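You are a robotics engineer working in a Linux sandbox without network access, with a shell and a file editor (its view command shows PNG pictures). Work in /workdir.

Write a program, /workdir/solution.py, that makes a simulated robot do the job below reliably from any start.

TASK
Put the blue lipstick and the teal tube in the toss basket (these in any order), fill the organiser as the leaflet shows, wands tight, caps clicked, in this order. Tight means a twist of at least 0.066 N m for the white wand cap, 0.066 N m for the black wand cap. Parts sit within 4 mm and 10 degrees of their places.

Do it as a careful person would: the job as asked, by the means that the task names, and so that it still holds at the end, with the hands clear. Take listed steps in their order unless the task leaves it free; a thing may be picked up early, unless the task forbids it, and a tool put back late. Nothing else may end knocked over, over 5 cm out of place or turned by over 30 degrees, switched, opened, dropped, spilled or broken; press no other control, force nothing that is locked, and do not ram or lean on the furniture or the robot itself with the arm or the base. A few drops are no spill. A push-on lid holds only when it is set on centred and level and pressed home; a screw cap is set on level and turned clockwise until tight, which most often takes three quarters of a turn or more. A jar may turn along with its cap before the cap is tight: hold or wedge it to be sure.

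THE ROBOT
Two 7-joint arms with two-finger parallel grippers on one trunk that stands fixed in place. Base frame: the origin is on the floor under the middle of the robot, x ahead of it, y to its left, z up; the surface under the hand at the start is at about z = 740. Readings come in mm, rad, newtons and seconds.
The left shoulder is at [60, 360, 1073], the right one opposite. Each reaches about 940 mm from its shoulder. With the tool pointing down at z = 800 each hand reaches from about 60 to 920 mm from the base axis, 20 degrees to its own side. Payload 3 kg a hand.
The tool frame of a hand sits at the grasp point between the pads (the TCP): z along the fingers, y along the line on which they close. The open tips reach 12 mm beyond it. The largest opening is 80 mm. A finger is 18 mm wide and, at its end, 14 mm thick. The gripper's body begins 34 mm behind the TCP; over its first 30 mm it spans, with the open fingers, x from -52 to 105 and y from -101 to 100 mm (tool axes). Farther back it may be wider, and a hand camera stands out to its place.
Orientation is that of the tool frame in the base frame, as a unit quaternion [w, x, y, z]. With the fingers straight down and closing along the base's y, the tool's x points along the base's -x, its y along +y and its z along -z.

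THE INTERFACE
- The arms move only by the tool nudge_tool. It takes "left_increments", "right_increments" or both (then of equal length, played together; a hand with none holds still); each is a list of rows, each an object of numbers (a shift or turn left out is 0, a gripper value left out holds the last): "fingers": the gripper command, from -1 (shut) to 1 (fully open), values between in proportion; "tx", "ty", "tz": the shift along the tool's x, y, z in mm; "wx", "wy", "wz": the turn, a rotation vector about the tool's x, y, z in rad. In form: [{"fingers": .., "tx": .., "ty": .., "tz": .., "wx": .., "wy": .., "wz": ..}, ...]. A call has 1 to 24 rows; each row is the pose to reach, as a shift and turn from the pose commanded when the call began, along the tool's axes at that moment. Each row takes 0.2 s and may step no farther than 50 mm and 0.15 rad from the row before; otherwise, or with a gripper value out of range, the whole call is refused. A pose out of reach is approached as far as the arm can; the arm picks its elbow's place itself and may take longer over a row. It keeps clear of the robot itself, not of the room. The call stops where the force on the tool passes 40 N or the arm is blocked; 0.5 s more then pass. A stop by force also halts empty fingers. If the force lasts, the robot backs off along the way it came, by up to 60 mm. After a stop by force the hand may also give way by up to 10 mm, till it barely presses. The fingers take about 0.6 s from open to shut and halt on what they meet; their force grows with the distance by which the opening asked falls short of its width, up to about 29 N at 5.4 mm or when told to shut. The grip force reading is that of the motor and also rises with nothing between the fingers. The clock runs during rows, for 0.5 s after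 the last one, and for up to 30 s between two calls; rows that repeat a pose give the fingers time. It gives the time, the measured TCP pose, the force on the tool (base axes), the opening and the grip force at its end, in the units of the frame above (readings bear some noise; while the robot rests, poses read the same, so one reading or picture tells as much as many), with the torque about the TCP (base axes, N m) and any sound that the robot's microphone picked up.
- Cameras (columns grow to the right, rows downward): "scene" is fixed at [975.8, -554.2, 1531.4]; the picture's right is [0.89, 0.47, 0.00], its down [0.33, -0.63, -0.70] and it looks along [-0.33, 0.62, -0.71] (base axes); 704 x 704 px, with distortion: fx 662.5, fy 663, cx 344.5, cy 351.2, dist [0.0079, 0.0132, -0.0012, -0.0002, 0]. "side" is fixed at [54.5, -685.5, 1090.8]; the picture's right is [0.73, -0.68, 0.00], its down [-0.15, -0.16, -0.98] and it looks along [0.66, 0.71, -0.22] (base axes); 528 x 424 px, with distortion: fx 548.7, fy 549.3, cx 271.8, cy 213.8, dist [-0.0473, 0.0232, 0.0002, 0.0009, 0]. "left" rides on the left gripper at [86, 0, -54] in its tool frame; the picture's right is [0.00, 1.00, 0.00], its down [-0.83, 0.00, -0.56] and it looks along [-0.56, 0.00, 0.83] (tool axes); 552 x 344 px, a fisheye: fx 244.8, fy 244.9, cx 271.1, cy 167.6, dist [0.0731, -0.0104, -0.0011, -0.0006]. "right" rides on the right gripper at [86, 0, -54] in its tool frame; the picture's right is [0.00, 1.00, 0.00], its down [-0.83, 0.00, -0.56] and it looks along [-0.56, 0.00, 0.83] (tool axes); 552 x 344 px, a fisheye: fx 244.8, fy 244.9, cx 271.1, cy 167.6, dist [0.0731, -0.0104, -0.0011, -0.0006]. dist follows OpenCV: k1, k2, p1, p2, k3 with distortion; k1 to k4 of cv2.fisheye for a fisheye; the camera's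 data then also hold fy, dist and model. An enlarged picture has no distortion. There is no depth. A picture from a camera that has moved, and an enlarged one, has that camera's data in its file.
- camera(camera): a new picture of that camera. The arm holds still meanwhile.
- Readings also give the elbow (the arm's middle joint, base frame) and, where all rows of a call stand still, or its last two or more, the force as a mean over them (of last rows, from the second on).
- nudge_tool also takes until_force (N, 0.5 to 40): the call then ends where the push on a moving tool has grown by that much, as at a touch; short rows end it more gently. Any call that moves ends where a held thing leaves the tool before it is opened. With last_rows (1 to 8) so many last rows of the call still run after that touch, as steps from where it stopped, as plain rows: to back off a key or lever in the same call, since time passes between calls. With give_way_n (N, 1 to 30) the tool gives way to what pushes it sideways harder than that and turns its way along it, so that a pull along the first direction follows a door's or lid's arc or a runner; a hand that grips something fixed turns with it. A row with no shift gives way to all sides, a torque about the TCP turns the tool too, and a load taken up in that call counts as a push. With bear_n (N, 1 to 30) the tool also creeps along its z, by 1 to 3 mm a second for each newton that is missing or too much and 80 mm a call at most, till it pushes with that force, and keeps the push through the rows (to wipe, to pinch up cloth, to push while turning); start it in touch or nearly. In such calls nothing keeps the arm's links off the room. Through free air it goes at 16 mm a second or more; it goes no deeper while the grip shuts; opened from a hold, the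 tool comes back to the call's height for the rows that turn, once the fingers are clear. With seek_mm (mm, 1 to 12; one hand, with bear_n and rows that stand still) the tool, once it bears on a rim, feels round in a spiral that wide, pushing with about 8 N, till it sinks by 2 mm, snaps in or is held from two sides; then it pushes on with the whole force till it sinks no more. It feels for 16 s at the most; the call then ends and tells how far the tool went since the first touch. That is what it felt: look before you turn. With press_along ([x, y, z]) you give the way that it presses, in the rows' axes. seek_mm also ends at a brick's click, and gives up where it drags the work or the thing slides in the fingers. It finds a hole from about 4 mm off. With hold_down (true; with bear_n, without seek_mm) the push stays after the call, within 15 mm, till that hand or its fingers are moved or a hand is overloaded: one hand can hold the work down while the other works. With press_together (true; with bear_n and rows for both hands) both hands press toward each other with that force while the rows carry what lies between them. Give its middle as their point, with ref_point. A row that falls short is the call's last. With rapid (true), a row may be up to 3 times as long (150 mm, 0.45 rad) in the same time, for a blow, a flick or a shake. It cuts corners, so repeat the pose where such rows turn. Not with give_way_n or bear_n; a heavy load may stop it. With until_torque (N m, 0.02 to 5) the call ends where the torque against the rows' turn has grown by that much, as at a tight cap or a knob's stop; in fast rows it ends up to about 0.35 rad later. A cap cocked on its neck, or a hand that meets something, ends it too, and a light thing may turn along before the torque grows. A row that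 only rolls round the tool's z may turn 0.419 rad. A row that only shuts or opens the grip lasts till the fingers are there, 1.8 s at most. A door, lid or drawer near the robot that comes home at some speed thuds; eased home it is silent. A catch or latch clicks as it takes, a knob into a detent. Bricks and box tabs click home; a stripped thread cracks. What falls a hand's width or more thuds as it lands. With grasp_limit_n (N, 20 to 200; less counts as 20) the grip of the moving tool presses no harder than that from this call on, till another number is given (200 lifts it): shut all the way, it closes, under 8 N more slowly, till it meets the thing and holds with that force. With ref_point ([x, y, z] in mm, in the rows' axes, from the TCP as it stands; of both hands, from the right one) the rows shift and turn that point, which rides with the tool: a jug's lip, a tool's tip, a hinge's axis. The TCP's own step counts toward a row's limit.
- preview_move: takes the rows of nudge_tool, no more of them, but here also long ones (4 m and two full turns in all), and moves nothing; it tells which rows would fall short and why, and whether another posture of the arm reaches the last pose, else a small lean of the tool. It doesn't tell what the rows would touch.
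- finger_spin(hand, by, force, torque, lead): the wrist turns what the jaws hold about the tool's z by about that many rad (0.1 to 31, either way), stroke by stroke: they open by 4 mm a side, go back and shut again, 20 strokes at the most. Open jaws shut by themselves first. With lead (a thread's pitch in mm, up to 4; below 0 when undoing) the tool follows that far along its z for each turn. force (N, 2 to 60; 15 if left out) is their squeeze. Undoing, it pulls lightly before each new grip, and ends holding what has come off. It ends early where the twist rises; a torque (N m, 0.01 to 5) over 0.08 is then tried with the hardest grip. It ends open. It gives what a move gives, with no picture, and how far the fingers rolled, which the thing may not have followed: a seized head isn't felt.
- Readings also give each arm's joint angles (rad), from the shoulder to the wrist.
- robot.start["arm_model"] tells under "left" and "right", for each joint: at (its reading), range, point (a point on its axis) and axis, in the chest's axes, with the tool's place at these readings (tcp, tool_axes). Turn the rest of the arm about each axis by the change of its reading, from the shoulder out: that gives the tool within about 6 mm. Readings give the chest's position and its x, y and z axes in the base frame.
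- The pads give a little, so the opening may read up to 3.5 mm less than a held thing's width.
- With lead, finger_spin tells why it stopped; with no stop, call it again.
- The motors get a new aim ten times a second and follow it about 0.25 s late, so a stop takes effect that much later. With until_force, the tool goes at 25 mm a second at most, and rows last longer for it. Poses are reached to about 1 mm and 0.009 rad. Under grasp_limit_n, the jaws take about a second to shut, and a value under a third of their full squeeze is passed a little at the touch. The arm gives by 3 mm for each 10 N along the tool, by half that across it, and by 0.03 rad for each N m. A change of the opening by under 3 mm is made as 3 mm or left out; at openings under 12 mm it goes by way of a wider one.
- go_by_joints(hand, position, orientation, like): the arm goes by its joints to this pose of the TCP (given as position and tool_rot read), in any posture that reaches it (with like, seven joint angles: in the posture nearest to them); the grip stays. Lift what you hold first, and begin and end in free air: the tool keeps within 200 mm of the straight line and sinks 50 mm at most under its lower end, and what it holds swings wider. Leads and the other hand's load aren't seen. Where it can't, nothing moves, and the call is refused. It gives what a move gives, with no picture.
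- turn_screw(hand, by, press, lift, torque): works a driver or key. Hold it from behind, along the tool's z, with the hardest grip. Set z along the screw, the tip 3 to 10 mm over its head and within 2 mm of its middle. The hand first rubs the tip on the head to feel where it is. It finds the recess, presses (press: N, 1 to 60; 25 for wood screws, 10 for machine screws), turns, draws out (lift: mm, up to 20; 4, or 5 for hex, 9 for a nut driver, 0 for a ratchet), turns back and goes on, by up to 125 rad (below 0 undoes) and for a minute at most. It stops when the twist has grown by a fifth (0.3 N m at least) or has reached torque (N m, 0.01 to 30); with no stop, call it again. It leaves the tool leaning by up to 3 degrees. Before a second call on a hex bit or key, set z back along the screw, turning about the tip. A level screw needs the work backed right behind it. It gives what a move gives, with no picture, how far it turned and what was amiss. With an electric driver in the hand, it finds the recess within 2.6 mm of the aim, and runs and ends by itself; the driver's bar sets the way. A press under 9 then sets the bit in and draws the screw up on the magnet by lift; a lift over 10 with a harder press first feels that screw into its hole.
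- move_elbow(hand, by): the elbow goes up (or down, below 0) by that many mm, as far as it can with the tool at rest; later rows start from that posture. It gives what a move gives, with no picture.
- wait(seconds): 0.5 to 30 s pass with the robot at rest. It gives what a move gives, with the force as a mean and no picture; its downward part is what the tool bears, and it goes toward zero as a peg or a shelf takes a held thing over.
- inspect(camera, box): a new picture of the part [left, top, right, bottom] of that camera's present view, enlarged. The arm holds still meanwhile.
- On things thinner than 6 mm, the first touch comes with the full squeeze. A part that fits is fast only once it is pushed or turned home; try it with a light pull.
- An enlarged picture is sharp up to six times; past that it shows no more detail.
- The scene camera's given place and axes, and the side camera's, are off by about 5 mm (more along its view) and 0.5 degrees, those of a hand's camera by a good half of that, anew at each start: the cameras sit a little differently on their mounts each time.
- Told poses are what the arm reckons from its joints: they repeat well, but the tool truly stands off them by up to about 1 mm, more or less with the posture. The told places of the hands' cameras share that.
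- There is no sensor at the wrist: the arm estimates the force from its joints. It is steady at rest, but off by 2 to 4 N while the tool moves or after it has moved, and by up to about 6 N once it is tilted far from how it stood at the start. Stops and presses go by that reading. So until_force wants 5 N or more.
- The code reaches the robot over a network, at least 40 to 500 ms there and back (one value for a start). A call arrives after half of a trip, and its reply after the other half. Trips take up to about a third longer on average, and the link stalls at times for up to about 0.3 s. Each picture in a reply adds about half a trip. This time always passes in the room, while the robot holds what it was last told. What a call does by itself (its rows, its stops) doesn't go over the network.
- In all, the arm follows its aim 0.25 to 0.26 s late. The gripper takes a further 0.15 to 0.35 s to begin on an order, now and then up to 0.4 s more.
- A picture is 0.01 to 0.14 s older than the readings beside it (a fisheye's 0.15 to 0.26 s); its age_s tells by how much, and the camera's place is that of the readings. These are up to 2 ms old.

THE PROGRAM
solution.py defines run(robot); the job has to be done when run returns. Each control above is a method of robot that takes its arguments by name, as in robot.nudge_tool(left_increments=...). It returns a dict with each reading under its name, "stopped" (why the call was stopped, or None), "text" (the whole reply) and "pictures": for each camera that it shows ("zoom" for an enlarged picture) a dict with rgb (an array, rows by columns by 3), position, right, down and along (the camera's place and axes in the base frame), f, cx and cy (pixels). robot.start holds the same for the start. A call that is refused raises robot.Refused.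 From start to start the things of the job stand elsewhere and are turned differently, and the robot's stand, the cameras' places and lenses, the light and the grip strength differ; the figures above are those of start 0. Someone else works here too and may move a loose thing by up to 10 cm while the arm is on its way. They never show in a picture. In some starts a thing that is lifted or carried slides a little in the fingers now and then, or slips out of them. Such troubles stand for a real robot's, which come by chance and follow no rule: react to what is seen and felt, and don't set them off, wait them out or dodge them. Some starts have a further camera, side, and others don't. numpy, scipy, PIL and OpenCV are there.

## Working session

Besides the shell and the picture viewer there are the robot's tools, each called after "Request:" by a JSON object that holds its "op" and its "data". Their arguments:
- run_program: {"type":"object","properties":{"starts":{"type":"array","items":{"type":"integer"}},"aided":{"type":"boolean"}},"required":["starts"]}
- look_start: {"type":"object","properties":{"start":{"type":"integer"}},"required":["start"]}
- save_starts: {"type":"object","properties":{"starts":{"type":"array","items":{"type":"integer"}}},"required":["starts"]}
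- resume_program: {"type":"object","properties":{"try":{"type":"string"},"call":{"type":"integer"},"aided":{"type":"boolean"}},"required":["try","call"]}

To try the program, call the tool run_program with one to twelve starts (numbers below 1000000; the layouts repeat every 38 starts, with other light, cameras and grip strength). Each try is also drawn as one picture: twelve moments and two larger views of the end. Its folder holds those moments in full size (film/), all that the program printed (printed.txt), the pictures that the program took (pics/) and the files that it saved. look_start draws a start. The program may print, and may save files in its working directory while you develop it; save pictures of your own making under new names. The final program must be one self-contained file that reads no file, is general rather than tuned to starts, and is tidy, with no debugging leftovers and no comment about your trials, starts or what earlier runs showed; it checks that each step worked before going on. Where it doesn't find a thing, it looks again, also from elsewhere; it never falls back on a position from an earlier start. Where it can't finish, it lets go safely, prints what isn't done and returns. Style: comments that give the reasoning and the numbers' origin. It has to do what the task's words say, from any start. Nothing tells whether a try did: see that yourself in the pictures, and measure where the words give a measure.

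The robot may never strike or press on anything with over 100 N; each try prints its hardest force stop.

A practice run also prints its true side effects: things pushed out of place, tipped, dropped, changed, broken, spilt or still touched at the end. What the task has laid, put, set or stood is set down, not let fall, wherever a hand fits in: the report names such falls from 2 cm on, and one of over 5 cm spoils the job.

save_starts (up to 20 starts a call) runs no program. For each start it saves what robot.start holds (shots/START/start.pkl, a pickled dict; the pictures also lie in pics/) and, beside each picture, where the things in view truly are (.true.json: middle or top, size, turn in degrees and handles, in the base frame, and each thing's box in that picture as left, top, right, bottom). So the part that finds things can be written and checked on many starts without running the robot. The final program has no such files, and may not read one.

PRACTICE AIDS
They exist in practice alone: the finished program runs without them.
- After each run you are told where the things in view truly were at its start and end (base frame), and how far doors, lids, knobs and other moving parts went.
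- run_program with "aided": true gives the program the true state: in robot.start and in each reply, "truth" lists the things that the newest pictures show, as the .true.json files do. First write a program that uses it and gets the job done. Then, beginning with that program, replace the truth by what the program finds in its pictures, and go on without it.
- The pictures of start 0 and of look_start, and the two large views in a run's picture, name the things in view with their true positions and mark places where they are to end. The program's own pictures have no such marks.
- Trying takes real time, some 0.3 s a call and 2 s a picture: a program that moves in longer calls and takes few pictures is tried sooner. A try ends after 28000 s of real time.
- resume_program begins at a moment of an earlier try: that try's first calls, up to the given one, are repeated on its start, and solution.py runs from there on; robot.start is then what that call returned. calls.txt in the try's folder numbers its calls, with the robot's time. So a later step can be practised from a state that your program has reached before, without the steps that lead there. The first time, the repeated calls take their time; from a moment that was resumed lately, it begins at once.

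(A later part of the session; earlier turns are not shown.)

```bash
cd /workdir; cat src/e_plan.py
```

```text
# ----------------------------------------------------------------------------- planning
# Where a thing is to go: the name of what takes it (None for the table), the place of its
# foot, its yaw (None if any will do), the height of its foot as it enters, and its lean.
class Goal(namedtuple('Goal', 'base foot yaw entry lean', defaults=[0])):
    def body(self, name):
        """The thing as it rests there."""
        return resting(name, (*self.foot[:2], TABLE) if self.lean else self.foot, self.yaw or 0, self.lean > 0)


Plan = namedtuple('Plan', 'cost arm pose')
NO_PLAN = Plan(math.inf, None, None)
TILTS = (0, 5, 10, -10, 15, 20, -20, 25, -25, 30, -30, 35, -35, 40, -40, 47, -47)
HARD = 8                      # a plan that costs more than this is worth clearing the way for
EYE = np.array([86, 0, -54])  # the hand camera in tool axes
FOREARM = np.array([[(-70, -120, -200), (150, 120, 70)]])  # a box round the wrist and the forearm's end
RELEASE = 5                   # the fingers open this much wider than the thing to let it go
REGRIP = 8                    # and this much to come down on a wand between its neighbours
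SEAT = 15.7                   # a wand's tip over its bottle's foot, when set on but not screwed
PULL = 46                     # the organiser may be moved by up to 50 mm
SCREW_GRIP = 84               # high on the cap, so that only the fingers' slim ends pass its neighbours


def cheapest(plans):
    return min((NO_PLAN, *plans), key=lambda plan: plan.cost)


def opening(body, pose):
    """The gap that clears by 5 mm a side what of the thing passes between the fingers; by 3 mm
    a lying one, which a graze can't topple."""
    local = (body.skin - pose.position) @ turn(Z, pose.yaw)
    return 2 * abs(local[abs(local[:, 0]) < 16, 1]).max() + (6 if body.lying else 10)


def fouls(held):
    """Whether the held thing would reach into the hand's body."""
    points, boxes = held.skin[:, None], hand_boxes(0)[6:]
    return ((points > boxes[:, 0] - 3) & (points < boxes[:, 1] + 3)).all(2).any()


def depths(pose, boxes):
    """The height of the lowest corner of each box (tool axes), counted from the TCP."""
    return np.minimum(boxes[:, 0] * pose.axes[2], boxes[:, 1] * pose.axes[2]).sum(1)


def clearances(pose, boxes, points):
    """The distance of each box from the points and from the table."""
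    low = depths(pose, boxes) + pose.position[2]
    local = pose.axes.T @ (points[points[:, 2] > low.min() - 30] - pose.position).T
    lows, highs = np.ascontiguousarray(boxes.transpose(1, 2, 0))[..., None]  # x, y, z first, which is faster
    local = local.compress(((local > lows.min(1) - 30) & (local < highs.max(1) + 30)).all(0), 1)[:, None]
    out = np.maximum(lows - local, local - highs)
    distance = np.sqrt((np.maximum(out, 0) ** 2).sum(0)) + np.minimum(out.max(0), 0)
    return np.minimum(distance.min(1, initial=30), low - TABLE)


class Room:
    """What is known of the table, and the choice of poses and ways on it."""

    def __init__(self, arms):
        self.arms = arms
        self.things = {}  # name: body, for all that is not in a hand
        self.bases = {}   # name: the name of what it stands in or on
        self.last = {}    # name: the body as it was before it was taken or lost
        self.holes = {}   # wand: the goal that puts it back in the stand
        self.leaflet = None
        self.sheet = self.clutter = self.clear = np.zeros((0, 3))

    def update(self, body):
        """Notes a thing's new place; what stands in or on it goes along."""
        old, self.things[body.name] = self.things.get(body.name), body
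        if self.bases.get(body.name) == 'stand':
            self.holes[body.name] = Goal('stand', body.foot, body.yaw, TABLE + self.things['stand'].height)
        for name in self.contents(body.name):
            self.update(wand_in(body, name) if body.name == 'stand' else
                        self.things[name].moved(body.foot - old.foot, turn(Z, body.yaw - old.yaw), old.foot))

    def renew(self, fit):
        """Takes a survey's word for a big thing only if it is new or has moved: close looks are truer."""
        old = self.things.get(fit.body.name)
        if not old or np.linalg.norm(old.skin - fit.body.skin, axis=1).max() > 6:
            self.update(fit.body)

    def contents(self, name):
        return [part for part, base in self.bases.items() if base == name]

    def forget(self, name):
        self.bases.pop(name, None)
        if name in self.things:
            self.last[name] = self.things.pop(name)

    def places(self, name):
        """The goals that are meant for a thing, as far as they are ready for it."""
        goals = [self.holes[name]] if name in self.holes else []
        if name in CELLS or BASES[name] in self.bases:
            goals.append(self.goal(name, BASES[name]))
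        return goals

    def admit(self, body):
        """Notes a thing that was lost. It may have fallen into one of its places."""
        for goal in self.places(body.name):
            if body.lean < 8 and np.linalg.norm(body.foot - goal.foot) < 4.5:
                self.bases[body.name] = goal.base
        if body.name in TOSS and self.things['basket'].distance(body.middle) < 0:
            self.bases[body.name] = 'basket'
        self.update(body)

    def without(self, *names):
        """A copy to plan in."""
        room = copy.copy(self)
        room.things = {body.name: body for body in self.others(*names)}
        return room

    def loose(self):
        """The names of the things that are in no place meant for them."""
        return [name for name in ORDER if name in self.things and name not in self.bases]

    def others(self, *names):
        return [body for body in self.things.values() if body.name not in names]

    def obstacles(self, *names):
        return np.vstack([self.sheet] + [body.skin for body in self.others(*names)])

    def goal(self, name, base, lying=False):
        body = self.things[base]
        top = body.foot[2] + body.height
        if base == 'basket' and lying:  # the fingers only fit in at the rim, so it slants with its head on the floor
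            return Goal(base, body.point((-38, 0, 3 + KINDS[name].parts[-1].z1 / 2)), body.yaw, top, 120)
        if base == 'basket':
            return Goal(base, body.point((48 * TOSS.index(name) - 24, 0, 2)), None, top)
        if base == 'organiser':
            return Goal(base, body.point((*CELLS[name], CELL_FLOOR)), body.yaw if KINDS[name].period else None, top)
        if name in WANDS:  # square to the row, so that the jaws later open between the rows
            return Goal(base, body.point(SEAT * Z), self.things['organiser'].yaw, top)
        case, sleeve, _ = body.kind.parts
        return Goal(base, body.point(case.z1 * Z), None, body.foot[2] + sleeve.z1)

    def cost(self, arm, pose, gap, points, watched, slack=0):
        """Infinite if the pose is out of reach or the hand would touch something; else it grows
        as clearance and reach run short, or if the camera's sight of `watched` is blocked.
        The hand comes straight down, so only its lowest pose needs to be checked."""
        if not (arm.reaches(pose) and arm.reaches(pose.shifted(110 * Z))) or (bend := arm.bend(pose)) < -0.36:
            return math.inf
        boxes = hand_boxes(gap)
        room = clearances(pose, boxes, points) + slack
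        fingers, rest = room[:6].min(), room[6:].min()
        if fingers < 0.5 or rest < 2.5 or clearances(arm.wrist(pose), FOREARM, points)[0] < 0:
            return math.inf
        sight = pose.position + pose.axes @ EYE + 35 * Z - watched
        along = np.clip((points - watched) @ sight / (sight @ sight), 0.1, 1)
        blocked = np.linalg.norm(points - watched - along[:, None] * sight, axis=1).min(initial=6) < 6
        clutter = clearances(pose, boxes, self.clutter).min()  # its hull is too big, so it only counts against
        return (2 * math.exp(-fingers / 3) + 3 * math.exp(-rest / 6) + 2 * math.exp(-max(clutter, -10) / 10)
                + 1.8 * math.exp(-arm.leeway(pose) / 20) + 0.5 * math.exp(-bend / 0.17) + blocked
                + abs(pose.tilt) / 100 + (arm.twist(pose) / 180) ** 4
                + 5 * sum(pose.apart(snag) < 70 for snag in arm.snags))

    def nearby(self, point, *names):
        points = self.obstacles(*names)
        return points[np.linalg.norm((points - point)[:, :2], axis=1) < 380]

    def best_pick(self, arm, body, held, limit):
        """The jaws close level, best straight across the thing and on its flats, but up to `limit`
        degrees askew. The tube is round enough to be taken from any side."""
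        points, plans = self.nearby(body.foot, body.name), []
        grip, up = -held.foot @ held.axes[:, 2] * Z, body.axes[:, 2]
        for yaw in body.yaw + np.arange(-360, 361, 4.5 if limit > 40 else 9):
            ahead, across, _ = turn(Z, yaw).T
            pose = Pose(body.point(grip), yaw, wrap(tilt_for(held.axes[:, 2]) - bearing((up[2], up @ ahead))))
            skew, roll = math.degrees(math.asin(min(abs(up @ across), 1))), bearing(across @ body.axes)
            if not body.lying:
                skew += {0: 0, 90: abs(wrap(roll, 90)), 180: min(abs(wrap(roll, 180)), 25)}[body.kind.period]
            if skew < limit + 0.1 and abs(pose.tilt) < MAX_TILT:
                pose = pose.shifted(-pose.axes @ held.point(grip))
                cost = self.cost(arm, pose, opening(body, pose), points, body.point(0.6 * body.height * Z))
                plans.append(Plan(cost + min(1.5 * (skew / 15) ** 2, 1 + skew / 30), arm, pose))
        return cheapest(plans)

    def best_place(self, arm, held, goal, slack=0):
        """A thing never sits in the hand quite as planned, so the final choice gets some `slack`."""
        points, watched = self.nearby(goal.foot, held.name), np.r_[goal.foot[:2], goal.entry + 12]
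        if goal.yaw is None:  # the steps include those square to the rows, between which the hand just fits
            yaws = self.things['organiser'].yaw % 10 + np.arange(-270, 270, 10)
        else:
            yaws = goal.yaw + np.arange(-360, 361, 90)
        poses = [holding(held, goal.foot, yaw, goal.lean) for yaw in yaws]
        if goal.lean:
            poses = [pose for pose in poses if abs(wrap(bearing(pose.axes @ held.axes[:, 2]) - goal.yaw)) < 45]
        gap = held.kind.width + RELEASE
        return cheapest(Plan(self.cost(arm, pose, gap, points, watched, slack), arm, pose) for pose in poses)

    @staticmethod
    def ways_to_hold(body, goal):
        """As (cost, the thing in tool axes). A lying thing is righted by swinging the hand from one
        side of the vertical to the other; `ahead` keeps the fingertips off the table then. Such a
        grip is at the pads' corner, so the thing is better stood up and taken anew than fitted."""
        if body.lying and goal.base in (None, 'basket'):  # anywhere along its firm, thick parts
            grips = [z for z in np.arange(5, body.height, 9) if body.kind.part_at(z).foot[0] > 7]
            for grip, side, tilt in itertools.product(grips, (1, -1) if goal.lean else (0,), range(-50, 51, 10)):
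                held = in_hand(body.name, grip, 90 * side + tilt, side * (4.5 + abs(tilt) / 13))
                if not fouls(held):
                    yield ((grip - np.mean(grips)) / 30) ** 2 + 2 * (not goal.lean), held
        for rank, grip in enumerate(() if goal.lean else body.kind.grips):
            cost = 0.3 * rank ** 2 + 3 * (body.lying and goal.base in ('organiser', *CELLS))
            if body.lying:
                yield from ((cost, in_hand(body.name, grip, tilt, 8)) for tilt in (43, 40, 50))
            for ahead, tilt in itertools.product((0, 7), TILTS):
                if tilt >= -20 or goal.base in (None, 'basket'):  # else it hides its own foot and the hole
                    yield cost + ahead / 7, in_hand(body.name, grip, tilt, ahead * tilt / 45)
        if body.name in WANDS.values() and not body.lying and not goal.base:
            for tilt in range(0, 41, 2):  # by the neck, with the pads' lowest corner just over the shoulder
                yield 2.5, in_hand(body.name, 58.7 + 12 * math.cos(math.radians(tilt)) + 9 * math.sin(math.radians(tilt)), tilt)

    def best_grip(self, body, goal):
        """The pick that costs least together with the placing it leads to."""
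        ways = [(cost, held) for cost, held in self.ways_to_hold(body, goal)
                if abs(abs(tilt_for(held.axes[:, 2])) - body.lean) < MAX_TILT]
        best, limit = NO_PLAN, 45 if goal.lean or not (goal.base or body.lying) else 25
        for (cost, held), arm in itertools.product(sorted(ways, key=lambda way: way[0]), self.arms):
            if cost < best.cost:
                cost += self.best_place(arm, held, goal).cost
            if cost < best.cost:
                pick = self.best_pick(arm, body, held, limit)
                best = cheapest([best, pick._replace(cost=pick.cost + cost)])
        return best

    def route(self, name):
        """The next leg for a thing, as (goal, grip) with the cost of all legs. It goes by way of a
        resting place where one grip doesn't suit both ends, or one arm doesn't reach both. A thing
        that lies where it can't be righted is first laid elsewhere, with its head towards the robot."""
        body = self.things[name]
        goal = self.goal(name, BASES[name], body.lying and name == 'teal tube')  # too flat to be righted
        legs = [(goal, self.best_grip(body, goal))]
        if legs[0][1].cost > 3 and self.bases.get(name) != 'stand':
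            rest = self.free_spot(name, 180) if goal.lean else self.resting_place(name)
            onward = 1 + self.best_grip(rest.body(name), goal).cost
            first = self.best_grip(body, rest)
            legs.append((rest, first._replace(cost=first.cost + onward)))
            if body.lying and first.cost > 9 and not goal.lean:
                turned, first = self.aside(name)
                legs.append((turned, first._replace(cost=first.cost + 5 + onward)))  # righting costs about 5
        return min(legs, key=lambda leg: leg[1].cost)

    def aside(self, name):
        """The leg that takes a thing to a free spot as it is, standing or lying. One that stands on its
        head is laid down; that takes all the hand's swing, so the way it comes to lie is left free."""
        body = self.things[name]
        yaws = (180, 135, -135, 90, -90, 0) if body.lean > 125 else (180,) if body.lying else (None,)
        goals = [self.free_spot(name, yaw) for yaw in yaws]
        return min(((goal, self.best_grip(body, goal)) for goal in goals), key=lambda leg: leg[1].cost)

    def best_stroke(self, cap, last):
        """Where to begin a clockwise sweep about a wand's axis, and its angle: half a turn if the
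        hand is clear and in reach all the way, else a quarter. 10 degrees are kept to turn back.
        The jaws are open only at its ends, where they should not face a neighbour, since those
        stand a mm off. The arm that came `last` is preferred."""
        points, best = self.nearby(cap.foot, cap.name, WANDS[cap.name]), (NO_PLAN, 0)
        for sweep, tilt, arm, yaw in itertools.product((180, 90), (0, 10, 20, 30, 40), self.arms,
                                                       cap.yaw + np.arange(-360, 361, 90)):
            held, cost = in_hand(cap.name, SCREW_GRIP, tilt), 0
            extra = 180 / sweep + (arm is not last) / 2 + abs(wrap(yaw - self.things['organiser'].yaw, 180)) / 90
            for t in range(-10, sweep + 1, 10):
                if cost < best[0].cost:
                    pose = holding(held, cap.foot, yaw - t)
                    gap = cap.kind.width + {0: REGRIP, sweep: RELEASE}.get(t, 0)
                    cost = max(cost, self.cost(arm, pose, gap, points, pose.position + 50 * Z) + extra)
            if cost < best[0].cost:
                best = Plan(cost, arm, holding(held, cap.foot, yaw)), sweep
        return best

    def best_hook(self):
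        """How to drag the empty organiser towards the robot, as (plan, gap, shift). A finger dips
        8 mm into each of two cells, near the line of the pull so that it doesn't turn. A finger of
        18 mm fits a cell of 21 at up to 10 degrees of tilt."""
        organiser, best = self.things['organiser'], (NO_PLAN, 0, None)
        points = self.nearby(organiser.foot, 'organiser')
        cells = [organiser.point((*cell, organiser.height - 4)) for cell in CELLS.values()]
        pairs = [(a, b) for a, b in itertools.combinations(cells, 2) if np.linalg.norm(b - a) < 50]
        for aside in (0, -30, 30):
            way = turn(Z, aside) @ -X
            if (organiser.moved(PULL * way).distance(points) < np.minimum(organiser.distance(points), 8)).any():
                continue
            for (a, b), arm, tilt, t in itertools.product(pairs, self.arms, (0, 5, 10), range(-270, 271, 180)):
                pose = Pose((a + b) / 2, bearing(b - a) + t, tilt)
                pose, gap = pose.shifted(-8 * pose.axes[:, 2]), np.linalg.norm(b - a) - 14
                cost = abs(aside) / 15 + tilt / 10 + abs(np.cross(way, pose.position - organiser.foot)[2]) / 30
                if cost < best[0].cost:
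                    cost += max(self.cost(arm, pose.shifted(s * PULL * way), gap, points, pose.position) for s in (0, 0.5, 1))
                if cost < best[0].cost:
                    best = Plan(cost, arm, pose), gap, PULL * way
        return best

    def best_push(self, name):
        """For a lying thing with no room beside it: how the shut fingers can push it lengthwise
        to where it can be taken, as (plan, shift). They start 20 mm off its end, 3 mm up, or 13
        to have the hand's body pass over the basket and the stand."""
        body, best, room = self.things[name], (NO_PLAN, None), self.without()
        points = self.nearby(body.foot, name)
        for end, aside in itertools.product((0, 1), (0, -15, 15)):
            yaw = body.yaw + 180 * end + aside
            way, length = turn(Z, yaw) @ X, 0
            while length < 160 and body.moved(length * way).distance(points).min() > -3:
                length += 32
                room.things[name] = body.moved(length * way)
                if room.aside(name)[1].cost < HARD + 2:
                    break
            else:
                continue
            for up, off, arm, t, tilt in itertools.product((3, 13), (0, -6, 6), self.arms, range(-450, 271, 45), range(-45, 46, 15)):
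                pose = Pose(body.point(end * body.height * Z) - 20 * way + off * np.cross(Z, way), yaw + t, tilt)
                pose = pose.shifted(-6 * pose.axes[:, 2]).at_height(body.skin[:, 2].min() + up - depths(pose, hand_boxes(0))[0])
                cost = length / 64 + abs(aside) / 15 + up / 10 + abs(off) / 6 + abs(wrap(t, 90)) / 30
                for share in np.linspace(0, length + 8, length // 16 + 1):
                    if cost < best[0].cost:
                        cost += self.cost(arm, pose.shifted(share * way), 0, points, body.middle) / (length // 16 + 1)
                if cost < best[0].cost:
                    best = Plan(cost, arm, pose), (length + 8) * way
        return best

    def rehearsal(self):
        """For each step: the name, the goal, and the room as it will be when its turn comes."""
        room = self.without()
        for name in ORDER:
            goal = room.goal(name, BASES[name])
            yield name, goal, room
            room.things[name] = goal.body(name)

    def organiser_is_awkward(self):
        """Whether it stands far off, so that some step would leave the hands little room or reach."""
        if self.things['organiser'].foot[0] < 620:
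            return False
        for name, goal, room in self.without(*LOOSE).rehearsal():
            placed = goal.body(name)
            costs = (cost + room.best_place(arm, held, goal).cost for cost, held in self.ways_to_hold(placed, goal) for arm in self.arms)
            if name not in TOSS and all(cost > 3 for cost in costs):
                return True
            if name in WANDS and room.best_stroke(placed, None)[0].cost > 5:
                return True
        return False

    def hemmed_in(self):
        """The things that will be much harder to take once the steps before them are done. Where
        it is hard, other loose things would be cleared away, now as well as later."""
        names = []
        for name, goal, room in self.rehearsal():
            if name in self.loose() and (later := room.route(name)[1].cost) > 4:
                spare = [other for other in self.loose() if other != name and later > HARD]
                if spare:
                    later = room.without(*set(spare) & set(ORDER[ORDER.index(name):])).route(name)[1].cost
                spot, now = self.without(*spare).aside(name)
                if now.cost + room.best_grip(spot.body(name), goal).cost + 2 < later:
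                    names.append(name)
        return names

    def blockers(self, name, cost_of):
        """The fewest loose things without which a move on `name` is no longer hard, from the front.
        `cost_of` gives that move's cost in a room."""
        names, cost = [other for other in self.loose() if other != name], cost_of(self)
        if cost < HARD or cost <= (bearable := max(HARD, cost_of(self.without(*names)) + 2)):
            return []
        for other in sorted(names, key=lambda n: -np.linalg.norm(self.things[n].foot - self.things[name].foot)):
            if cost_of(self.without(*set(names) - {other})) <= bearable:
                names.remove(other)
        return sorted(names, key=lambda n: self.things[n].foot[0])

    def lookouts(self, name, watched):
        """Poses, above everything, from which a hand camera sees that point of the thing from
        close: the best first, and each from another side."""
        points = self.nearby(watched, name)
        arms = sorted(self.arms, key=lambda arm: np.linalg.norm(arm.shoulder - watched))
        poses = [Pose(watched, yaw, tilt) for yaw in range(-180, 181, 30) for tilt in (0, 20, 35)]
        poses = [pose.shifted(pose.axes[:, 2] * (TABLE + 150 - watched[2]) / pose.axes[2, 2]) for pose in poses]
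        plans = [Plan(self.cost(arm, pose, 40, points, watched) + arms.index(arm), arm, pose) for arm in arms for pose in poses]
        while (best := cheapest(plans)).arm:
            yield best
            plans = [plan for plan in plans if abs(wrap(plan.pose.yaw - best.pose.yaw)) > 50]

    def free_spot(self, name, yaw=None):
        """A goal on the open table, within easy reach of both arms: to stand, or to lie at that yaw."""
        points = np.vstack([self.obstacles(name)[::4], self.clutter])
        spots = self.clear[::3]
        room = cKDTree(points[:, :2]).query(spots[:, :2])[0]
        room = np.minimum(room, 40 + spots[:, 0] - spots[:, 0].min(initial=AREA[1]))  # nothing should roll off the edge
        reach = np.max([np.linalg.norm((spots - arm.shoulder)[:, :2], axis=1) for arm in self.arms], 0)
        if not len(spots) or room.max() < 45:
            raise Trouble('there is no free spot on the table')
        spot = spots[np.argmax(np.minimum(room, 120) - 0.3 * reach)]
        if yaw is None:
            return Goal(None, spot, None, TABLE)
        return Goal(None, spot + turn(Z, yaw) @ (-KINDS[name].parts[-1].z1 / 2, 0, GIRTH), yaw, TABLE, 90)

    def resting_place(self, name):
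        return self.holes[name] if name in WANDS else self.free_spot(name)

    def way(self, arm, goal):
        """Poses up, across and down: as low as passes all that is known by 20 mm and any small thing
        that has been moved unseen, and drawn back towards the shoulder if there is no room to turn
        the hand where it is."""
        boxes, start = hand_boxes(arm.gap), arm.pose
        if arm.held:
            boxes = np.vstack([boxes, [[arm.held.skin.min(0), arm.held.skin.max(0)]]])
        if start.at_height(0).apart(goal.at_height(0)) < 10:  # a mere correction
            over = goal.at_height(max(start.position[2], goal.position[2]))
            return start.towards(over) + over.towards(goal)
        points, best = self.obstacles(), (-math.inf, None)
        level = TABLE + 105 - min(depths(pose, boxes).min() for pose in (start, goal))
        for back, rise in sorted(itertools.product((0, 60, 140), range(0, 225, 25)), key=sum):
            ends = [pose.at_height(max(pose.position[2], level + rise)) for pose in (start, goal)]
            drawn = [pose.shifted(back * unit((arm.shoulder - pose.position) * (1, 1, 0))) for pose in ends]
            corners = [ends[0], *drawn, ends[1]] if back else ends
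            across = [pose for a, b in zip(corners, corners[1:]) for pose in a.towards(b, 20, 10)]
            room = min(20, 3 * (arm.STRETCH + 10 - max(map(arm.stretch, across))))
            for pose in across:
                if room > best[0]:
                    room = min(room, clearances(pose, boxes, points).min(),
                               max(8, clearances(pose, boxes, self.clutter).min()))
            if room > best[0]:
                best = room, [start, *corners, goal]
            if room >= 20:
                break
        if best[0] < 3:
            raise Trouble('there is no clear way for the hand')
        # The arm cuts corners, so each is held for one more row.
        return [pose for a, b in zip(best[1], best[1][1:]) for pose in a.towards(b) + [b]]
```

```bash
cd /workdir; cat src/f_job.py
```

```text
# ----------------------------------------------------------------------------- the job
# Where the hands look from, as (x, y, yaw) at 260 over the table. Between them they see every
# part of the table from several sides, and past the hand's own fingers.
SURVEY = {'left': ((470, 130, 0), (700, 130, 0), (750, 330, -90), (750, 330, 90), (700, 440, 0), (470, 440, 0)),
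          'right': ((470, -270, 0), (700, -270, 0), (750, -150, -90), (750, -150, 90), (700, -30, 0), (470, -30, 0))}
TOUCH = 6    # N: the lightest touch that stands out of the force reading's noise
HIGH = 125   # a foot this far over the table passes over the filled organiser (111)
WOUND = 2.6  # rad: a joint this far round has too little left for the next move
PITCH = 2.4  # of the wands' thread
PLAY = 18    # a bottle can turn this far in its cell, either way
SURE = 0.48  # a survey shows about two thirds of a thing's edges, and a third by chance
FAINT = 0.41  # from close, chance gives up to this share
# Where a thing catches on a rim it is tried beside that place, in steps about as wide as its
# play: farther along the camera's sight, since a picture tells that direction least well.
PROBES = ((0, 0), (0.9, 0), (-0.9, 0), (0.45, 0.8), (-0.45, -0.8), (0.45, -0.8), (-0.45, 0.8),
          (1.8, 0), (-1.8, 0), (0, 1.6), (0, -1.6), (2.7, 0), (-2.7, 0))


class Job:
    def __init__(self, robot):
        self.failures = Trouble, robot.Refused
        self.arms = [Arm(robot, hand) for hand in HANDS]
        self.active = self.arms[0]
        self.room = Room(self.arms)
        self.things = self.room.things
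        self.unsure = True     # the table has to be looked over before the next step
        self.surveys = 0
        self.earlier = []      # the first survey, with all known things masked
        self.dragged = False
        self.seat = None       # the goal at which the held thing rests already
        self.doubted = set()   # the things whose place once didn't show from above it
        self.turned = dict.fromkeys(WANDS, 0.0)
        self.fastened = set()  # the wands that are tight and the caps that have clicked
        self.done = []

    # ------------------------------------------------------------------------- moving
    def try_way(self, arm, pose, **options):
        """Tells whether the arm got there with its joints well clear of their ends."""
        with contextlib.suppress(Short):
            arm.follow(self.room.way(arm, pose), **options)
            return arm.winding() < WOUND
        return False

    def park(self, arm):
        stuck = arm.pose.apart(arm.home) > 20 and not self.try_way(arm, arm.home)
        if stuck:
            arm.rise_to(arm.home.position[2])
        if stuck or arm.winding() > 1.3:
            arm.unwind()
        if arm.pose.apart(arm.home) > 20:
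            raise Trouble(f'the {arm.hand} arm does not get out of the way')

    def travel(self, arm, pose, **options):
        """One arm works at a time, while the other waits at its home. An arm that has wound up
        goes by way of its home too, to unwind; with a load, only when it must."""
        for other in self.arms:
            if other is not arm:
                self.park(other)
        self.active = arm
        if arm.winding() > 1.5 and not arm.held and arm.pose.apart(pose) > 100:
            self.park(arm)
        if not self.try_way(arm, pose, **options):
            self.park(arm)
            arm.follow(self.room.way(arm, pose))

    # ------------------------------------------------------------------------- finding
    def survey(self):
        """Pictures of the whole table, for each arm. Each survey is taken from other places."""
        shift = np.array(((0, 0), (-50, 55), (-25, -55))[self.surveys % 3])
        self.surveys += 1
        views = []
        for arm in self.arms:
            arm.set_gap(80)
            taken = []
            for *place, yaw in SURVEY[arm.hand]:
                self.travel(arm, Pose(np.r_[place + shift, TABLE + 260], yaw, 0))
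                taken.append(arm.look())
            arm.white = np.median([view.picture['rgb'][60:220:4, 100:450:4] for view in taken], (0, 1, 2))  # mostly table
            views.append([View(view.picture, view.tool, arm.white, arm.mount) for view in taken])
        return views

    def calibrate(self, arm, organiser):
        """Two low pictures at opposite yaws, and two high ones from either side."""
        line = (organiser.foot - arm.shoulder) * (1, 1, 0)
        over = organiser.foot - unit(line) * max(10, np.linalg.norm(line) - 730)
        views, spread = [], (60, 70, 80)[self.surveys % 3]
        for yaw, aside, height in ((-spread, 0, 200), (0, -spread, 260), (0, spread, 260), (spread, 0, 200)):
            self.travel(arm, Pose(over + aside * np.cross(Z, unit(line)) + height * Z, bearing(line) + yaw, 0))
            views.append(arm.zoom(organiser.skin, 8))
        arm.mount, organiser = calibrate(views, organiser)
        return facing_front(views, organiser)

    def look_around(self, near):
        """Finds all things anew, the lost ones likeliest near that point. The first survey also
        calibrates the cameras."""
        surveys = self.survey()
        views, room = sum(surveys, []), self.room
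        if 'organiser' not in self.things:
            _, organiser = find_big(views, 'organiser', 1)[0]
            for arm, taken in reversed(list(zip(self.arms, surveys))):
                organiser = self.calibrate(arm, organiser)
                for view in taken:
                    view.remount(arm.mount)
            room.update(organiser)
            room.leaflet = find_leaflet(views)
            room.sheet = leaflet_points(*room.leaflet)
            room.bases.update(dict.fromkeys(WANDS, 'stand'))
        for name in ('organiser', 'basket'):
            contents = [self.things[part] for part in room.contents(name)]
            room.renew(fit_big(views, name, self.things.get(name), contents))
        if room.bases.get('black wand cap') == 'stand':  # the stand is told by this cap, which leaves it last
            room.renew(find_stand(views, self.things['organiser'].foot, self.things.get('stand')))
        doubtful = self.find_loose(views)
        for name, guesses in doubtful.items():
            room.clutter, room.clear = find_clutter(views, room.others(), room.leaflet)
            self.search(name, guesses, masked(views, room.others(), room.sheet), near)
        room.clutter, room.clear = find_clutter(views, room.others(), room.leaflet)
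        if not self.earlier and all(name in self.things for name in ORDER):
            self.earlier = masked(views, room.others(), room.sheet)
        for view in self.earlier:
            view.images.clear()

    def find_loose(self, views):
        """Notes the loose things that clearly stand on the table. Returns the others, and any that
        was lost or lay, each with the poses that are worth a close look."""
        room = self.room
        lost = [name for name in room.last if name not in self.things or self.things[name].lying]
        doubtful = {name: [] for name in ORDER if name not in room.bases}
        for name in doubtful:
            room.forget(name)
        places = open_places(views, room.others(), room.leaflet)
        for name, (score, body) in find_standing(views, [name for name in doubtful if name not in WANDS], places).items():
            fit = fit_resting(nearest(views, body.foot), body, room.others(), 4, spin=180)
            if score > 0.15 and fit.quality > SURE and name not in lost:
                room.update(fit.body)
                del doubtful[name]
            elif score > 0.15:
                doubtful[name].append(fit.body)
        return doubtful

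    def looks_at(self, name, point, points, count, margin=12):
        """Enlarged pictures of the points, from up to `count` sides."""
        for _, arm, pose in itertools.islice(self.room.lookouts(name, point), count):
            with contextlib.suppress(Short):  # for a look, a place near it does as well
                self.travel(arm, pose)
            yield arm.zoom(points, margin)

    def in_basket(self, name, needed):
        """Whether that many of three looks show the thing's colour on the basket's floor, over a
        tenth of the area of the lipstick's end."""
        basket = self.things['basket']
        seen = (area_in_basket(view, name, basket) > 30 for view in self.looks_at('basket', basket.middle, basket.skin, 3))
        return needed in itertools.accumulate(seen)

    def search(self, name, guesses, views, near):
        """Looks from close at the guesses, at the places where the thing would hardly show in a
        survey, and wherever its colour has newly appeared. The best fit wins."""
        room, part = self.room, telling_part(name)
        if name in TOSS and name in room.last and self.in_basket(name, 2):
            return room.admit(room.goal(name, 'basket').body(name))
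        known = [goal.body(name) for goal in room.places(name)] + ([room.last[name]] if name in room.last else [])
        spots = itertools.islice(colour_spots(views, self.earlier, name, near), 4)
        leads = [(body.point((part.z0 + part.z1) / 2 * Z), [body]) for body in guesses + known] + [(spot, []) for spot in spots]
        leads.sort(key=lambda lead: any(body in known and not body.lying and np.linalg.norm((body.foot - near)[:2]) > 120
                                        for body in lead[1]))
        box = (15 + 0.7 * KINDS[name].parts[-1].z1) * np.array([X, Y, -X, -Y, Z / 2, -Z / 4])
        best = Fit(None, FAINT, [])
        for spot, poses in leads:
            close = list(self.looks_at(name, spot, spot + box, 4))
            if len(close) > 1:
                best = max(best, fit_anyhow(close, name, spot, poses, room.others(), room.sheet), key=lambda fit: fit.quality)
            if best.quality > SURE + 0.04:
                break
        if best.body:
            room.admit(best.body)

    def examine(self, view, name, reach, spin=4):
        """Fits a resting thing in a close picture, and notes its place. A thing in a cell keeps
        the yaw that the jaws gave it, which is truer than what shows of it there."""
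        old, others = self.things[name], self.room.others(name) + [arm.load() for arm in self.arms if arm.held]
        if len(visible_edges(view, old, others)[0]) < 0.4 * len(old.edges(view.eye)[0]):
            raise Hidden(f'the {name} is hidden')
        spin *= self.room.bases.get(name) != 'organiser'
        body, quality, _ = fit_resting([view], old, others, reach, spin, head_start=0.1 * (spin < 45))
        shift, needed = body.middle - old.middle, 0.35 if name in ORDER else 0.2  # thin lines and a rim show less
        if quality < needed or np.linalg.norm(shift) > 1.5 * reach + 1:
            raise Trouble(f'the {name} is not seen where it was')
        # Seen at a slope under 1, a mm of error in height makes more than a mm along the sight.
        sight = old.middle - view.eye
        along = unit(sight * (1, 1, 0))
        trust = min(1, (sight[2] / (sight @ along)) ** 2)
        self.room.update(body.moved((trust - 1) * (shift @ along) * along))
        return self.things[name]

    def locate(self, name, reach, spin=180):
        """Goes to look at the thing, from up to three sides. A loose one that isn't there is lost."""
        body = self.things[name]
        for view in self.looks_at(name, body.middle, body.skin, 3, 30):
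            with contextlib.suppress(Trouble):
                return self.examine(view, name, reach, spin)
        if name in self.room.loose():
            self.room.forget(name)
        raise Trouble(f'the {name} is not seen where it was')

    def examine_load(self, arm, view):
        load = arm.load()
        fit = fit_held(view, load, self.room.others(), arm.pose.position)
        if fit.quality < 0.2:
            raise Trouble(f'the {load.name} is not seen in the hand')
        arm.hold(fit.body)

    # ------------------------------------------------------------------------- taking
    def approach(self, name, plan, gap):
        """Hovers over a planned pose, and returns it as corrected by a last close look."""
        (_, arm, pose), body = plan, self.things[name]
        arm.set_gap(gap)
        self.travel(arm, pose.at_height(body.skin[:, 2].max() + 25))
        with contextlib.suppress(Hidden):
            self.examine(arm.zoom(body.skin, 15), name, 4)
        seen = self.things[name]
        spin = wrap(seen.yaw - body.yaw)
        return Pose(seen.foot + turn(Z, spin) @ (pose.position - body.foot), pose.yaw + spin, pose.tilt)

    def grip(self, name, plan, gap=None, force=200):
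        """Comes straight down on the thing by touch, shuts the jaws on it with at most that force,
        and tells whether they are on its flats."""
        arm = plan.arm
        if not arm:
            raise Trouble(f'no hand can get at the {name}')
        gap = gap or opening(self.things[name], plan.pose)
        pose = self.approach(name, plan, gap)
        arm.go(pose.at_height(arm.pose.position[2] - 2))
        arm.go(pose, step=5, until_force=TOUCH + 2)
        arm.set_gap(0, grasp_limit_n=force)
        arm.settle()
        if not 3 < arm.gap < gap - 4:
            raise Trouble(f'the jaws shut to {arm.gap:.0f} mm on the {name}')
        square = arm.grasp(self.things[name])
        self.seat = self.room.goal(name, BASES[name]) if self.room.bases.get(name) == BASES[name] else None
        self.room.forget(name)
        return square

    def move(self, name, leg):
        """Carries the thing over the leg that the function `leg` plans for it."""
        before = self.things[name]
        self.locate(name, 8)
        goal, plan = leg(name)
        if not plan.arm:  # a grip at the very limit can be lost to a fraction of a mm; the approach looks again
            self.things[name] = before
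            goal, plan = leg(name)
        square = self.grip(name, plan, force=20 if name == 'teal tube' else 200)  # the tube is soft
        arm = plan.arm
        arm.rise_to(arm.pose.position[2] + (55 if name in WANDS else 20))  # gently off the table, or out of the stand
        self.put(arm, goal if square or goal.base in (None, 'basket') else self.room.resting_place(name))

    def clear_way(self, name, cost_of):
        for blocker in self.room.blockers(name, cost_of):
            self.move(blocker, self.room.aside)

    def drag_organiser(self):
        plan, gap, shift = self.room.best_hook()
        arm, pose = plan.arm, self.approach('organiser', plan, gap)
        for offset in PROBES:
            arm.go(pose.shifted(turn(Z, pose.yaw) @ (*offset, 14)))
            arm.slide((pose.position[2] - arm.pose.position[2]) * Z, 1.5, until_force=TOUCH)
            if arm.pose.position[2] < pose.position[2] + 3:
                break
        else:
            raise Trouble('the fingers do not go into the cells')
        self.dragged, start = True, arm.pose.position
        arm.slide(shift, 3)
        self.room.update(self.things['organiser'].moved((arm.pose.position - start) * (1, 1, 0)))
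        arm.slide(-1.5 * unit(shift), 1)  # off the cells' walls
        arm.rise_to(pose.position[2] + 40)
        self.locate('organiser', 8, spin=12)

    def push(self, name):
        plan, shift = self.room.best_push(name)
        if not plan.arm:
            raise Trouble(f'no hand can get at the {name}')
        arm, pose = plan.arm, self.approach(name, plan, 0)
        arm.go(pose, step=5, until_force=TOUCH + 2)
        arm.slide(shift, 4, until_force=TOUCH + 2)
        self.room.update(self.things[name].moved((arm.pose.position - pose.position) * (1, 1, 0) - 8 * unit(shift)))
        arm.slide(-4 * unit(shift), 2)
        arm.rise_to(TABLE + 130)

    # ------------------------------------------------------------------------- putting
    def over(self, arm, goal, yaw, height):
        """Brings the held thing over the goal as it is to rest, with its foot at that height. It may
        slide in the fingers at any time, so the way down from high up ends at a touch."""
        pose = holding(arm.held, goal.foot, yaw if goal.yaw is None else yaw + wrap(goal.yaw - yaw, 90), goal.lean)
        rise = height - goal.foot[2]
        above = pose.shifted(rise * Z)
        if height < TABLE + HIGH:
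            return self.travel(arm, above, until_force=2 * TOUCH)
        if pose.tilt > 0:  # back along the fingers, the camera sees the goal better
            back, points = rise * (pose.axes[:, 2] / pose.axes[2, 2] - Z), self.room.obstacles()
            poses = [above.shifted(share * back) for share in (1, 0.5)]
            above = next((p for p in poses if self.room.cost(arm, p, arm.gap, points, goal.foot) < math.inf), above)
        self.travel(arm, above)

    def aim(self, arm, base, reach):
        """Looks at the held thing and at what takes it in one picture, and tells whether that was
        seen. A bottle or a lipstick that doesn't show is taken to be in the middle of its cell."""
        view = arm.zoom(np.vstack([arm.load().skin, self.things[base].skin]), 10 + 2 * reach)
        if base != 'basket':  # there a few mm don't matter
            self.examine_load(arm, view)
        with contextlib.suppress(Trouble):
            self.examine(view, base, reach)
            return True
        if base in CELLS:
            with contextlib.suppress(Trouble):
                self.examine(view, 'organiser', reach, spin=0)
                self.room.update(resting(base, self.room.goal(base, 'organiser').foot, self.things[base].yaw))
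                return True
        return False

    def lower(self, arm, goal, offset):
        """Steers the held thing's foot down the goal's line, in short steps while it enters, and
        stops at a touch. Returns how far above the goal that was. Each step takes out half of
        the sideways error, as the arm's own scatter makes up the other half."""
        target, free = goal.foot + turn(Z, arm.pose.yaw) @ (*offset, 0), arm.force
        for step in range(20):
            left = target - arm.load().foot
            above = arm.load().foot[2] - goal.entry
            if goal.base in (None, 'basket') or above < -5:
                # It goes on past the goal to meet the floor, even if the thing has not slid as it
                # seemed to. A slanting thing, though, would give way unfelt.
                arm.slide((left[2] - (8 + arm.slid) * (goal.lean <= 90)) * Z, 3, until_force=TOUCH)
                if (left := arm.load().foot[2] - goal.foot[2]) > 2.5:  # a tilted hand's force can feign a touch
                    reply = arm.slide(-(left + 2) * Z, 1.5, until_force=TOUCH)
                    if not reply['stopped'] and arm.load().foot[2] > goal.foot[2] + 5 and arm.force - free < TOUCH:
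                        raise Short(f'the {arm.hand} arm does not get down to the place')
                break
            reply = arm.slide(np.r_[left[:2] * (0.5 if step else 1), -max(2.5, above / 3)], 1.5, until_force=TOUCH)
            if reply['stopped'] or arm.force - free > TOUCH:  # a short call can end before its stop acts
                break
        return arm.load().foot[2] - goal.foot[2]

    def put(self, arm, goal):
        name, base = arm.held.name, self.things.get(goal.base)
        pose = self.room.best_place(arm, arm.held, goal, slack=1.5).pose
        if not pose:
            raise Trouble(f'the hand has no room to put the {name}')
        hover = 9 + (base.foot[2] + base.height if base else goal.foot[2] + 20)
        self.over(arm, goal, pose.yaw, TABLE + HIGH)
        if goal.base not in (None, 'stand'):
            # If a new survey has vouched for the place since it was missed, touch will have to do.
            if not self.aim(arm, goal.base, 8) and name not in self.doubted:
                self.doubted.add(name)
                raise Trouble(f'the {goal.base} is not seen where it was')
            if goal.base != 'basket':
                self.over(arm, self.room.goal(name, goal.base), pose.yaw, hover)
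                self.aim(arm, goal.base, 3)
            goal = self.room.goal(name, goal.base, goal.lean)
        self.over(arm, goal, pose.yaw, hover)
        if goal.base == 'stand':  # its holes are known from the wands that stood in them
            self.examine_load(arm, arm.zoom(arm.load().skin))
        arm.clicked = False
        for offset in PROBES:
            above = self.lower(arm, goal, offset)
            if goal.base in (None, 'basket') and above < 28:  # it may have slid, or stand on the other
                break
            if above < -6 - arm.slid:
                raise Trouble(f'the {name} meets nothing at its place')
            if above < 0.4 * (goal.entry - goal.foot[2]):  # well past the rim
                break
            arm.rise_to(arm.pose.position[2] + max(3, goal.entry + 6 - arm.load().foot[2]))
        else:
            raise Trouble(f'the {name} stays {above:.0f} mm above its place')
        self.seat = goal
        if name in CAPS and base:
            self.click(arm)
        self.release(arm, goal)

    def release(self, arm, goal):
        """Lets go, draws the fingers straight up, and checks in a picture that the thing stays."""
        gap = arm.gap
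        arm.set_gap(gap + 1 + RELEASE)
        if arm.gap < gap + 2:  # wedged between walls, the fingers would lift those along
            arm.set_gap(0)
            arm.rise_to(arm.pose.position[2] + 8)
            arm.set_gap(gap + 1 + RELEASE)
        load, arm.held = arm.load(), None
        body = self.things[load.name] = goal._replace(foot=(*load.foot[:2], goal.foot[2]), yaw=load.yaw).body(load.name)
        if goal.base:
            self.room.bases[load.name] = goal.base
        arm.rise_to(max(body.skin[:, 2].max(), goal.entry) + 28)
        if goal.base != 'basket':
            with contextlib.suppress(Trouble):
                return self.examine(arm.zoom(body.skin, 15), load.name, 3)
        self.check(load.name)

    def check(self, name):
        """Makes sure that the thing is where it is believed to be, and forgets it if not."""
        try:
            if self.room.bases.get(name) != 'basket':
                return self.locate(name, 16 if self.things[name].lying else 3)  # it may have rolled
            if not self.in_basket(name, 1):
                raise Trouble(f'the {name} is not seen in the basket')
        except Trouble:
            self.room.forget(name)
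            raise

    # ------------------------------------------------------------------------- fastening
    def click(self, arm):
        """Presses a cap home. Its catch takes under 24 N; 40 N would stop the arm."""
        for force in (20, 28):
            if not arm.clicked:
                arm.slide(-14 * Z, 1.5, until_force=force)
        if not arm.clicked:
            raise Trouble(f'the {arm.held.name} did not click')
        self.fastened.add(arm.held.name)

    def press(self, name):
        """For a cap that came to sit on its lipstick without a click."""
        plan = self.room.best_grip(self.things[name], self.room.goal(name, CAPS[name]))
        self.grip(name, plan)
        plan.arm.clicked = False
        self.click(plan.arm)
        self.release(plan.arm, self.seat)

    def stroke(self, arm, sweep):
        """Turns the held cap clockwise by up to `sweep`, and tells whether it came tight: then the
        bottle turns along until its cell stops it, and is turned back square afterwards.
        The twist read is off by up to 0.2 N m, so 0.3 is asked for, twice at the same angle. At
        about 0.4 the square cap pries the jaws apart instead, a mm for every 5 degrees."""
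        start, foot, gap, wall = arm.pose, arm.load().foot, arm.gap, -math.inf

        def turned():
            return start.yaw - arm.pose.yaw

        def roll(to, **options):
            angles = np.linspace(turned(), to, int(abs(to - turned()) / 3) + 3)
            poses = [holding(arm.held, foot - PITCH * angle / 360 * Z, start.yaw - angle) for angle in angles]
            return arm.relative(poses[0], poses[1:], **options)['stopped']

        arm.slide(-0.7 * Z, 1)  # a light push, so that the thread takes
        for _ in range(30):
            end = max(sweep, wall + 6)
            if turned() > end - 2:
                break
            stopped = roll(min(turned() + 20, end), until_torque=0.3)
            pried = max(arm.gap - gap, 0)
            met = turned() - 5 * pried
            if pried > 1 or stopped and abs(met - wall) < 2.5:
                roll(met - PLAY)
                return True
            if stopped and met > wall:
                wall = met
                roll(wall - 8)
        return False

    def tighten(self, name):
        """The thread takes a turn and a half. A stop long before that is tried with a new grip."""
        stops = 0
        while self.turned[name] < 1100:
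            plan, sweep = self.room.best_stroke(self.things[name], self.active)
            self.grip(name, plan, KINDS[name].width + REGRIP, force=20)
            arm, yaw = plan.arm, plan.arm.pose.yaw
            stops = stops + 1 if self.stroke(arm, sweep) else 0
            self.turned[name] += max(yaw - arm.pose.yaw, 20)
            self.release(arm, self.seat._replace(foot=self.seat.foot - PITCH * min(self.turned[name] / 360, 1.5) * Z))
            if stops > (self.turned[name] < 450):
                return self.fastened.add(name)
        raise Trouble(f'the {name} turns without coming tight')

    # ------------------------------------------------------------------------- the whole
    def prepare(self):
        """Drags the organiser nearer, once, if the hands could hardly work where it stands, and
        sets aside what they could hardly get at later."""
        if not self.dragged and self.room.organiser_is_awkward():
            self.clear_way('organiser', lambda room: room.best_hook()[0].cost)
            if self.room.best_hook()[0].arm:
                self.drag_organiser()
        for name in self.room.hemmed_in():
            self.clear_way(name, lambda room: room.aside(name)[1].cost)
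            self.move(name, self.room.aside)

    def bring(self, name):
        for _ in range(5):
            if name not in self.things:
                raise Trouble(f'the {name} is not found')
            if self.room.bases.get(name) == BASES[name]:
                break
            self.clear_way(name, lambda room: room.route(name)[1].cost)
            if self.things[name].lying and self.room.route(name)[1].cost == math.inf:
                self.clear_way(name, lambda room: room.best_push(name)[0].cost)
                self.push(name)
            self.move(name, self.room.route)
        else:
            raise Trouble(f'the {name} does not get to its place')
        if name in WANDS and name not in self.fastened:
            self.tighten(name)
        if name in CAPS and name not in self.fastened:
            self.press(name)

    def clear_hand(self):
        """Leaves the hand empty and above everything. A thing that has reached its place stays
        there, since it may be fast already; any other is set down."""
        arm = self.active
        with contextlib.suppress(Trouble):  # it may turn out here that the hand is empty
            arm.settle()
        if not arm.held:
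            arm.set_gap(max(arm.gap + RELEASE, 24))
            return arm.rise_to(TABLE + 200)
        if self.seat:
            return self.release(arm, self.seat)
        arm.rise_to(TABLE + 200)
        name = arm.held.name
        goals = [self.room.resting_place(name)] + [self.room.free_spot(name, yaw) for yaw in range(180, -180, -30)]
        self.put(arm, min(goals, key=lambda goal: self.room.best_place(arm, arm.held, goal).cost + goal.lean / 10))

    def persist(self, step, *name):
        """Tries a step until the same has gone wrong four times, and tells whether it worked."""
        troubles = []
        while len(troubles) < 12 and all(troubles.count(text) < 4 for text in troubles):
            try:
                if self.unsure:
                    near = self.active.pose.position
                    self.clear_hand()
                    self.look_around(near)
                self.unsure = False
                step(*name)
                return True
            except self.failures as trouble:
                print(f'Looking again: {trouble}.')
                troubles.append(str(trouble))
                if isinstance(trouble, Blocked):
                    self.active.snags.append(self.active.pose)
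                self.unsure = True
        return False

    def work(self):
        """The steps have an order, so the first that can't be done ends the work."""
        self.persist(self.prepare)
        for name in ORDER:
            if not self.persist(self.bring, name):
                break
            self.done.append(name)

    def withdraw(self):
        """Leaves both hands empty and at home. What can't be put anywhere else is set down
        straight below the hand, by touch."""
        arm = self.active
        with contextlib.suppress(*self.failures):
            self.clear_hand()
        with contextlib.suppress(*self.failures):
            if arm.held:
                arm.slide((TABLE - 10 - arm.load().foot[2]) * Z, 10, until_force=TOUCH)
                arm.held = None
                self.clear_hand()
            for arm in self.arms:
                self.park(arm)


def run(robot):
    job = Job(robot)
    try:
        job.work()
    finally:
        job.withdraw()
        missing = [name for name in ORDER if name not in job.done]
        print(f"Not done: {', '.join(missing)}." if missing else 'All is in its place.')
```

Request:
{"op": "run_program", "data": {"starts": [200,201]}}

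```text
start 200: the program ran to its end; ended at 1378 s after 763 calls; force stops 0; side effects: none; picture: runs/034_start200/film.png
truly, at the start (base frame, mm): blue lipstick middle [729.0, 288.0, 770.0], turned -57.0 degrees; toss basket top [788.0, -182.0, 742.0], turned 168.0 degrees; teal tube middle [825.0, 337.0, 781.0], turned -37.0 degrees; marble organiser middle [600.0, 122.0, 755.0], turned 171.0 degrees; gold satin lipstick middle [452.0, 245.0, 774.0], turned 81.0 degrees; black satin lipstick middle [801.0, 173.0, 774.0], turned 54.0 degrees; red satin lipstick middle [823.0, 224.0, 774.0], turned -144.0 degrees; green satin lipstick middle [769.0, 467.0, 778.0], turned -180.0 degrees; pink lip cream middle [520.0, -110.0, 773.0], turned 147.0 degrees; orange lip cream middle [600.0, 29.0, 789.0], turned -66.0 degrees; purple lip cream middle [844.0, 172.0, 773.0], turned 88.0 degrees; brown lip cream middle [588.0, -23.0, 789.0], turned -81.0 degrees; gold lipstick cap middle [619.0, 283.0, 762.0], turned -105.0 degrees; black lipstick cap middle [747.0, 170.0, 762.0], turned -176.0 degrees; red lipstick cap middle [504.0, 315.0, 762.0], turned 19.0 degrees; white wand cap middle [754.0, -35.0, 795.0], turned -104.0 degrees
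truly, at the end (base frame, mm): blue lipstick middle [763.0, -177.0, 772.0], turned -18.0 degrees; toss basket top [788.0, -182.0, 742.0], turned 168.0 degrees; teal tube middle [812.0, -188.0, 783.0], turned 170.0 degrees; marble organiser middle [601.0, 122.0, 755.0], turned 171.0 degrees; gold satin lipstick middle [664.0, 132.0, 784.0], turned 177.0 degrees; black satin lipstick middle [624.0, 138.0, 784.0], turned -45.0 degrees; red satin lipstick middle [583.0, 144.0, 784.0], turned -180.0 degrees; green satin lipstick middle [544.0, 151.0, 788.0], turned 144.0 degrees; pink lip cream middle [655.0, 86.0, 783.0], turned 170.0 degrees; orange lip cream middle [616.0, 93.0, 799.0], turned -99.0 degrees; purple lip cream middle [577.0, 99.0, 783.0], turned 80.0 degrees; brown lip cream middle [537.0, 107.0, 799.0], turned -100.0 degrees; gold lipstick cap middle [664.0, 132.0, 804.0], turned -97.0 degrees; black lipstick cap middle [624.0, 138.0, 804.0], turned -168.0 degrees; red lipstick cap middle [583.0, 144.0, 804.0], turned -27.0 degrees; white wand cap middle [655.0, 86.0, 805.0], turned 171.0 degrees
All is in its place.

start 201: the program ran to its end; ended at 1716 s after 879 calls; force stops 0; side effects: none; picture: runs/034_start201/film.png
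truly, at the start (base frame, mm): blue lipstick middle [759.0, 287.0, 770.0], turned 94.0 degrees; toss basket top [679.0, -236.0, 742.0], turned 19.0 degrees; teal tube middle [673.0, 390.0, 781.0], turned -53.0 degrees; marble organiser middle [542.0, 52.0, 755.0], turned -39.0 degrees; gold satin lipstick middle [622.0, 215.0, 774.0], turned 180.0 degrees; black satin lipstick middle [679.0, 254.0, 774.0], turned -168.0 degrees; red satin lipstick middle [548.0, 227.0, 774.0], turned -92.0 degrees; green satin lipstick middle [686.0, 178.0, 778.0], turned -122.0 degrees; pink lip cream middle [757.0, -84.0, 773.0], turned 51.0 degrees; orange lip cream middle [697.0, 11.0, 789.0], turned -60.0 degrees; purple lip cream middle [763.0, -12.0, 773.0], turned 126.0 degrees; brown lip cream middle [567.0, -152.0, 789.0], turned -97.0 degrees; gold lipstick cap middle [770.0, 79.0, 762.0], turned -150.0 degrees; black lipstick cap middle [764.0, 376.0, 762.0], turned 91.0 degrees; red lipstick cap middle [399.0, 145.0, 762.0], turned 128.0 degrees; white wand cap middle [685.0, -52.0, 795.0], turned -88.0 degrees
truly, at the end (base frame, mm): blue lipstick middle [701.0, -228.0, 772.0], turned -57.0 degrees; toss basket top [679.0, -236.0, 742.0], turned 19.0 degrees; teal tube middle [656.0, -243.0, 783.0], turned 150.0 degrees; marble organiser middle [542.0, 52.0, 755.0], turned -39.0 degrees; gold satin lipstick middle [482.0, 74.0, 784.0], turned -147.0 degrees; black satin lipstick middle [513.0, 50.0, 784.0], turned 28.0 degrees; red satin lipstick middle [545.0, 23.0, 784.0], turned -123.0 degrees; green satin lipstick middle [576.0, -2.0, 788.0], turned -161.0 degrees; pink lip cream middle [512.0, 110.0, 783.0], turned -40.0 degrees; orange lip cream middle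 [544.0, 84.0, 799.0], turned -39.0 degrees; purple lip cream middle [574.0, 59.0, 783.0], turned 49.0 degrees; brown lip cream middle [605.0, 33.0, 799.0], turned -40.0 degrees; gold lipstick cap middle [482.0, 74.0, 804.0], turned 88.0 degrees; black lipstick cap middle [513.0, 50.0, 804.0], turned 11.0 degrees; red lipstick cap middle [545.0, 23.0, 804.0], turned 71.0 degrees; white wand cap middle [512.0, 110.0, 805.0], turned 140.0 degrees
Looking again: the teal tube slipped out of the fingers.
Looking again: the purple lip cream slipped out of the fingers.
All is in its place.
```

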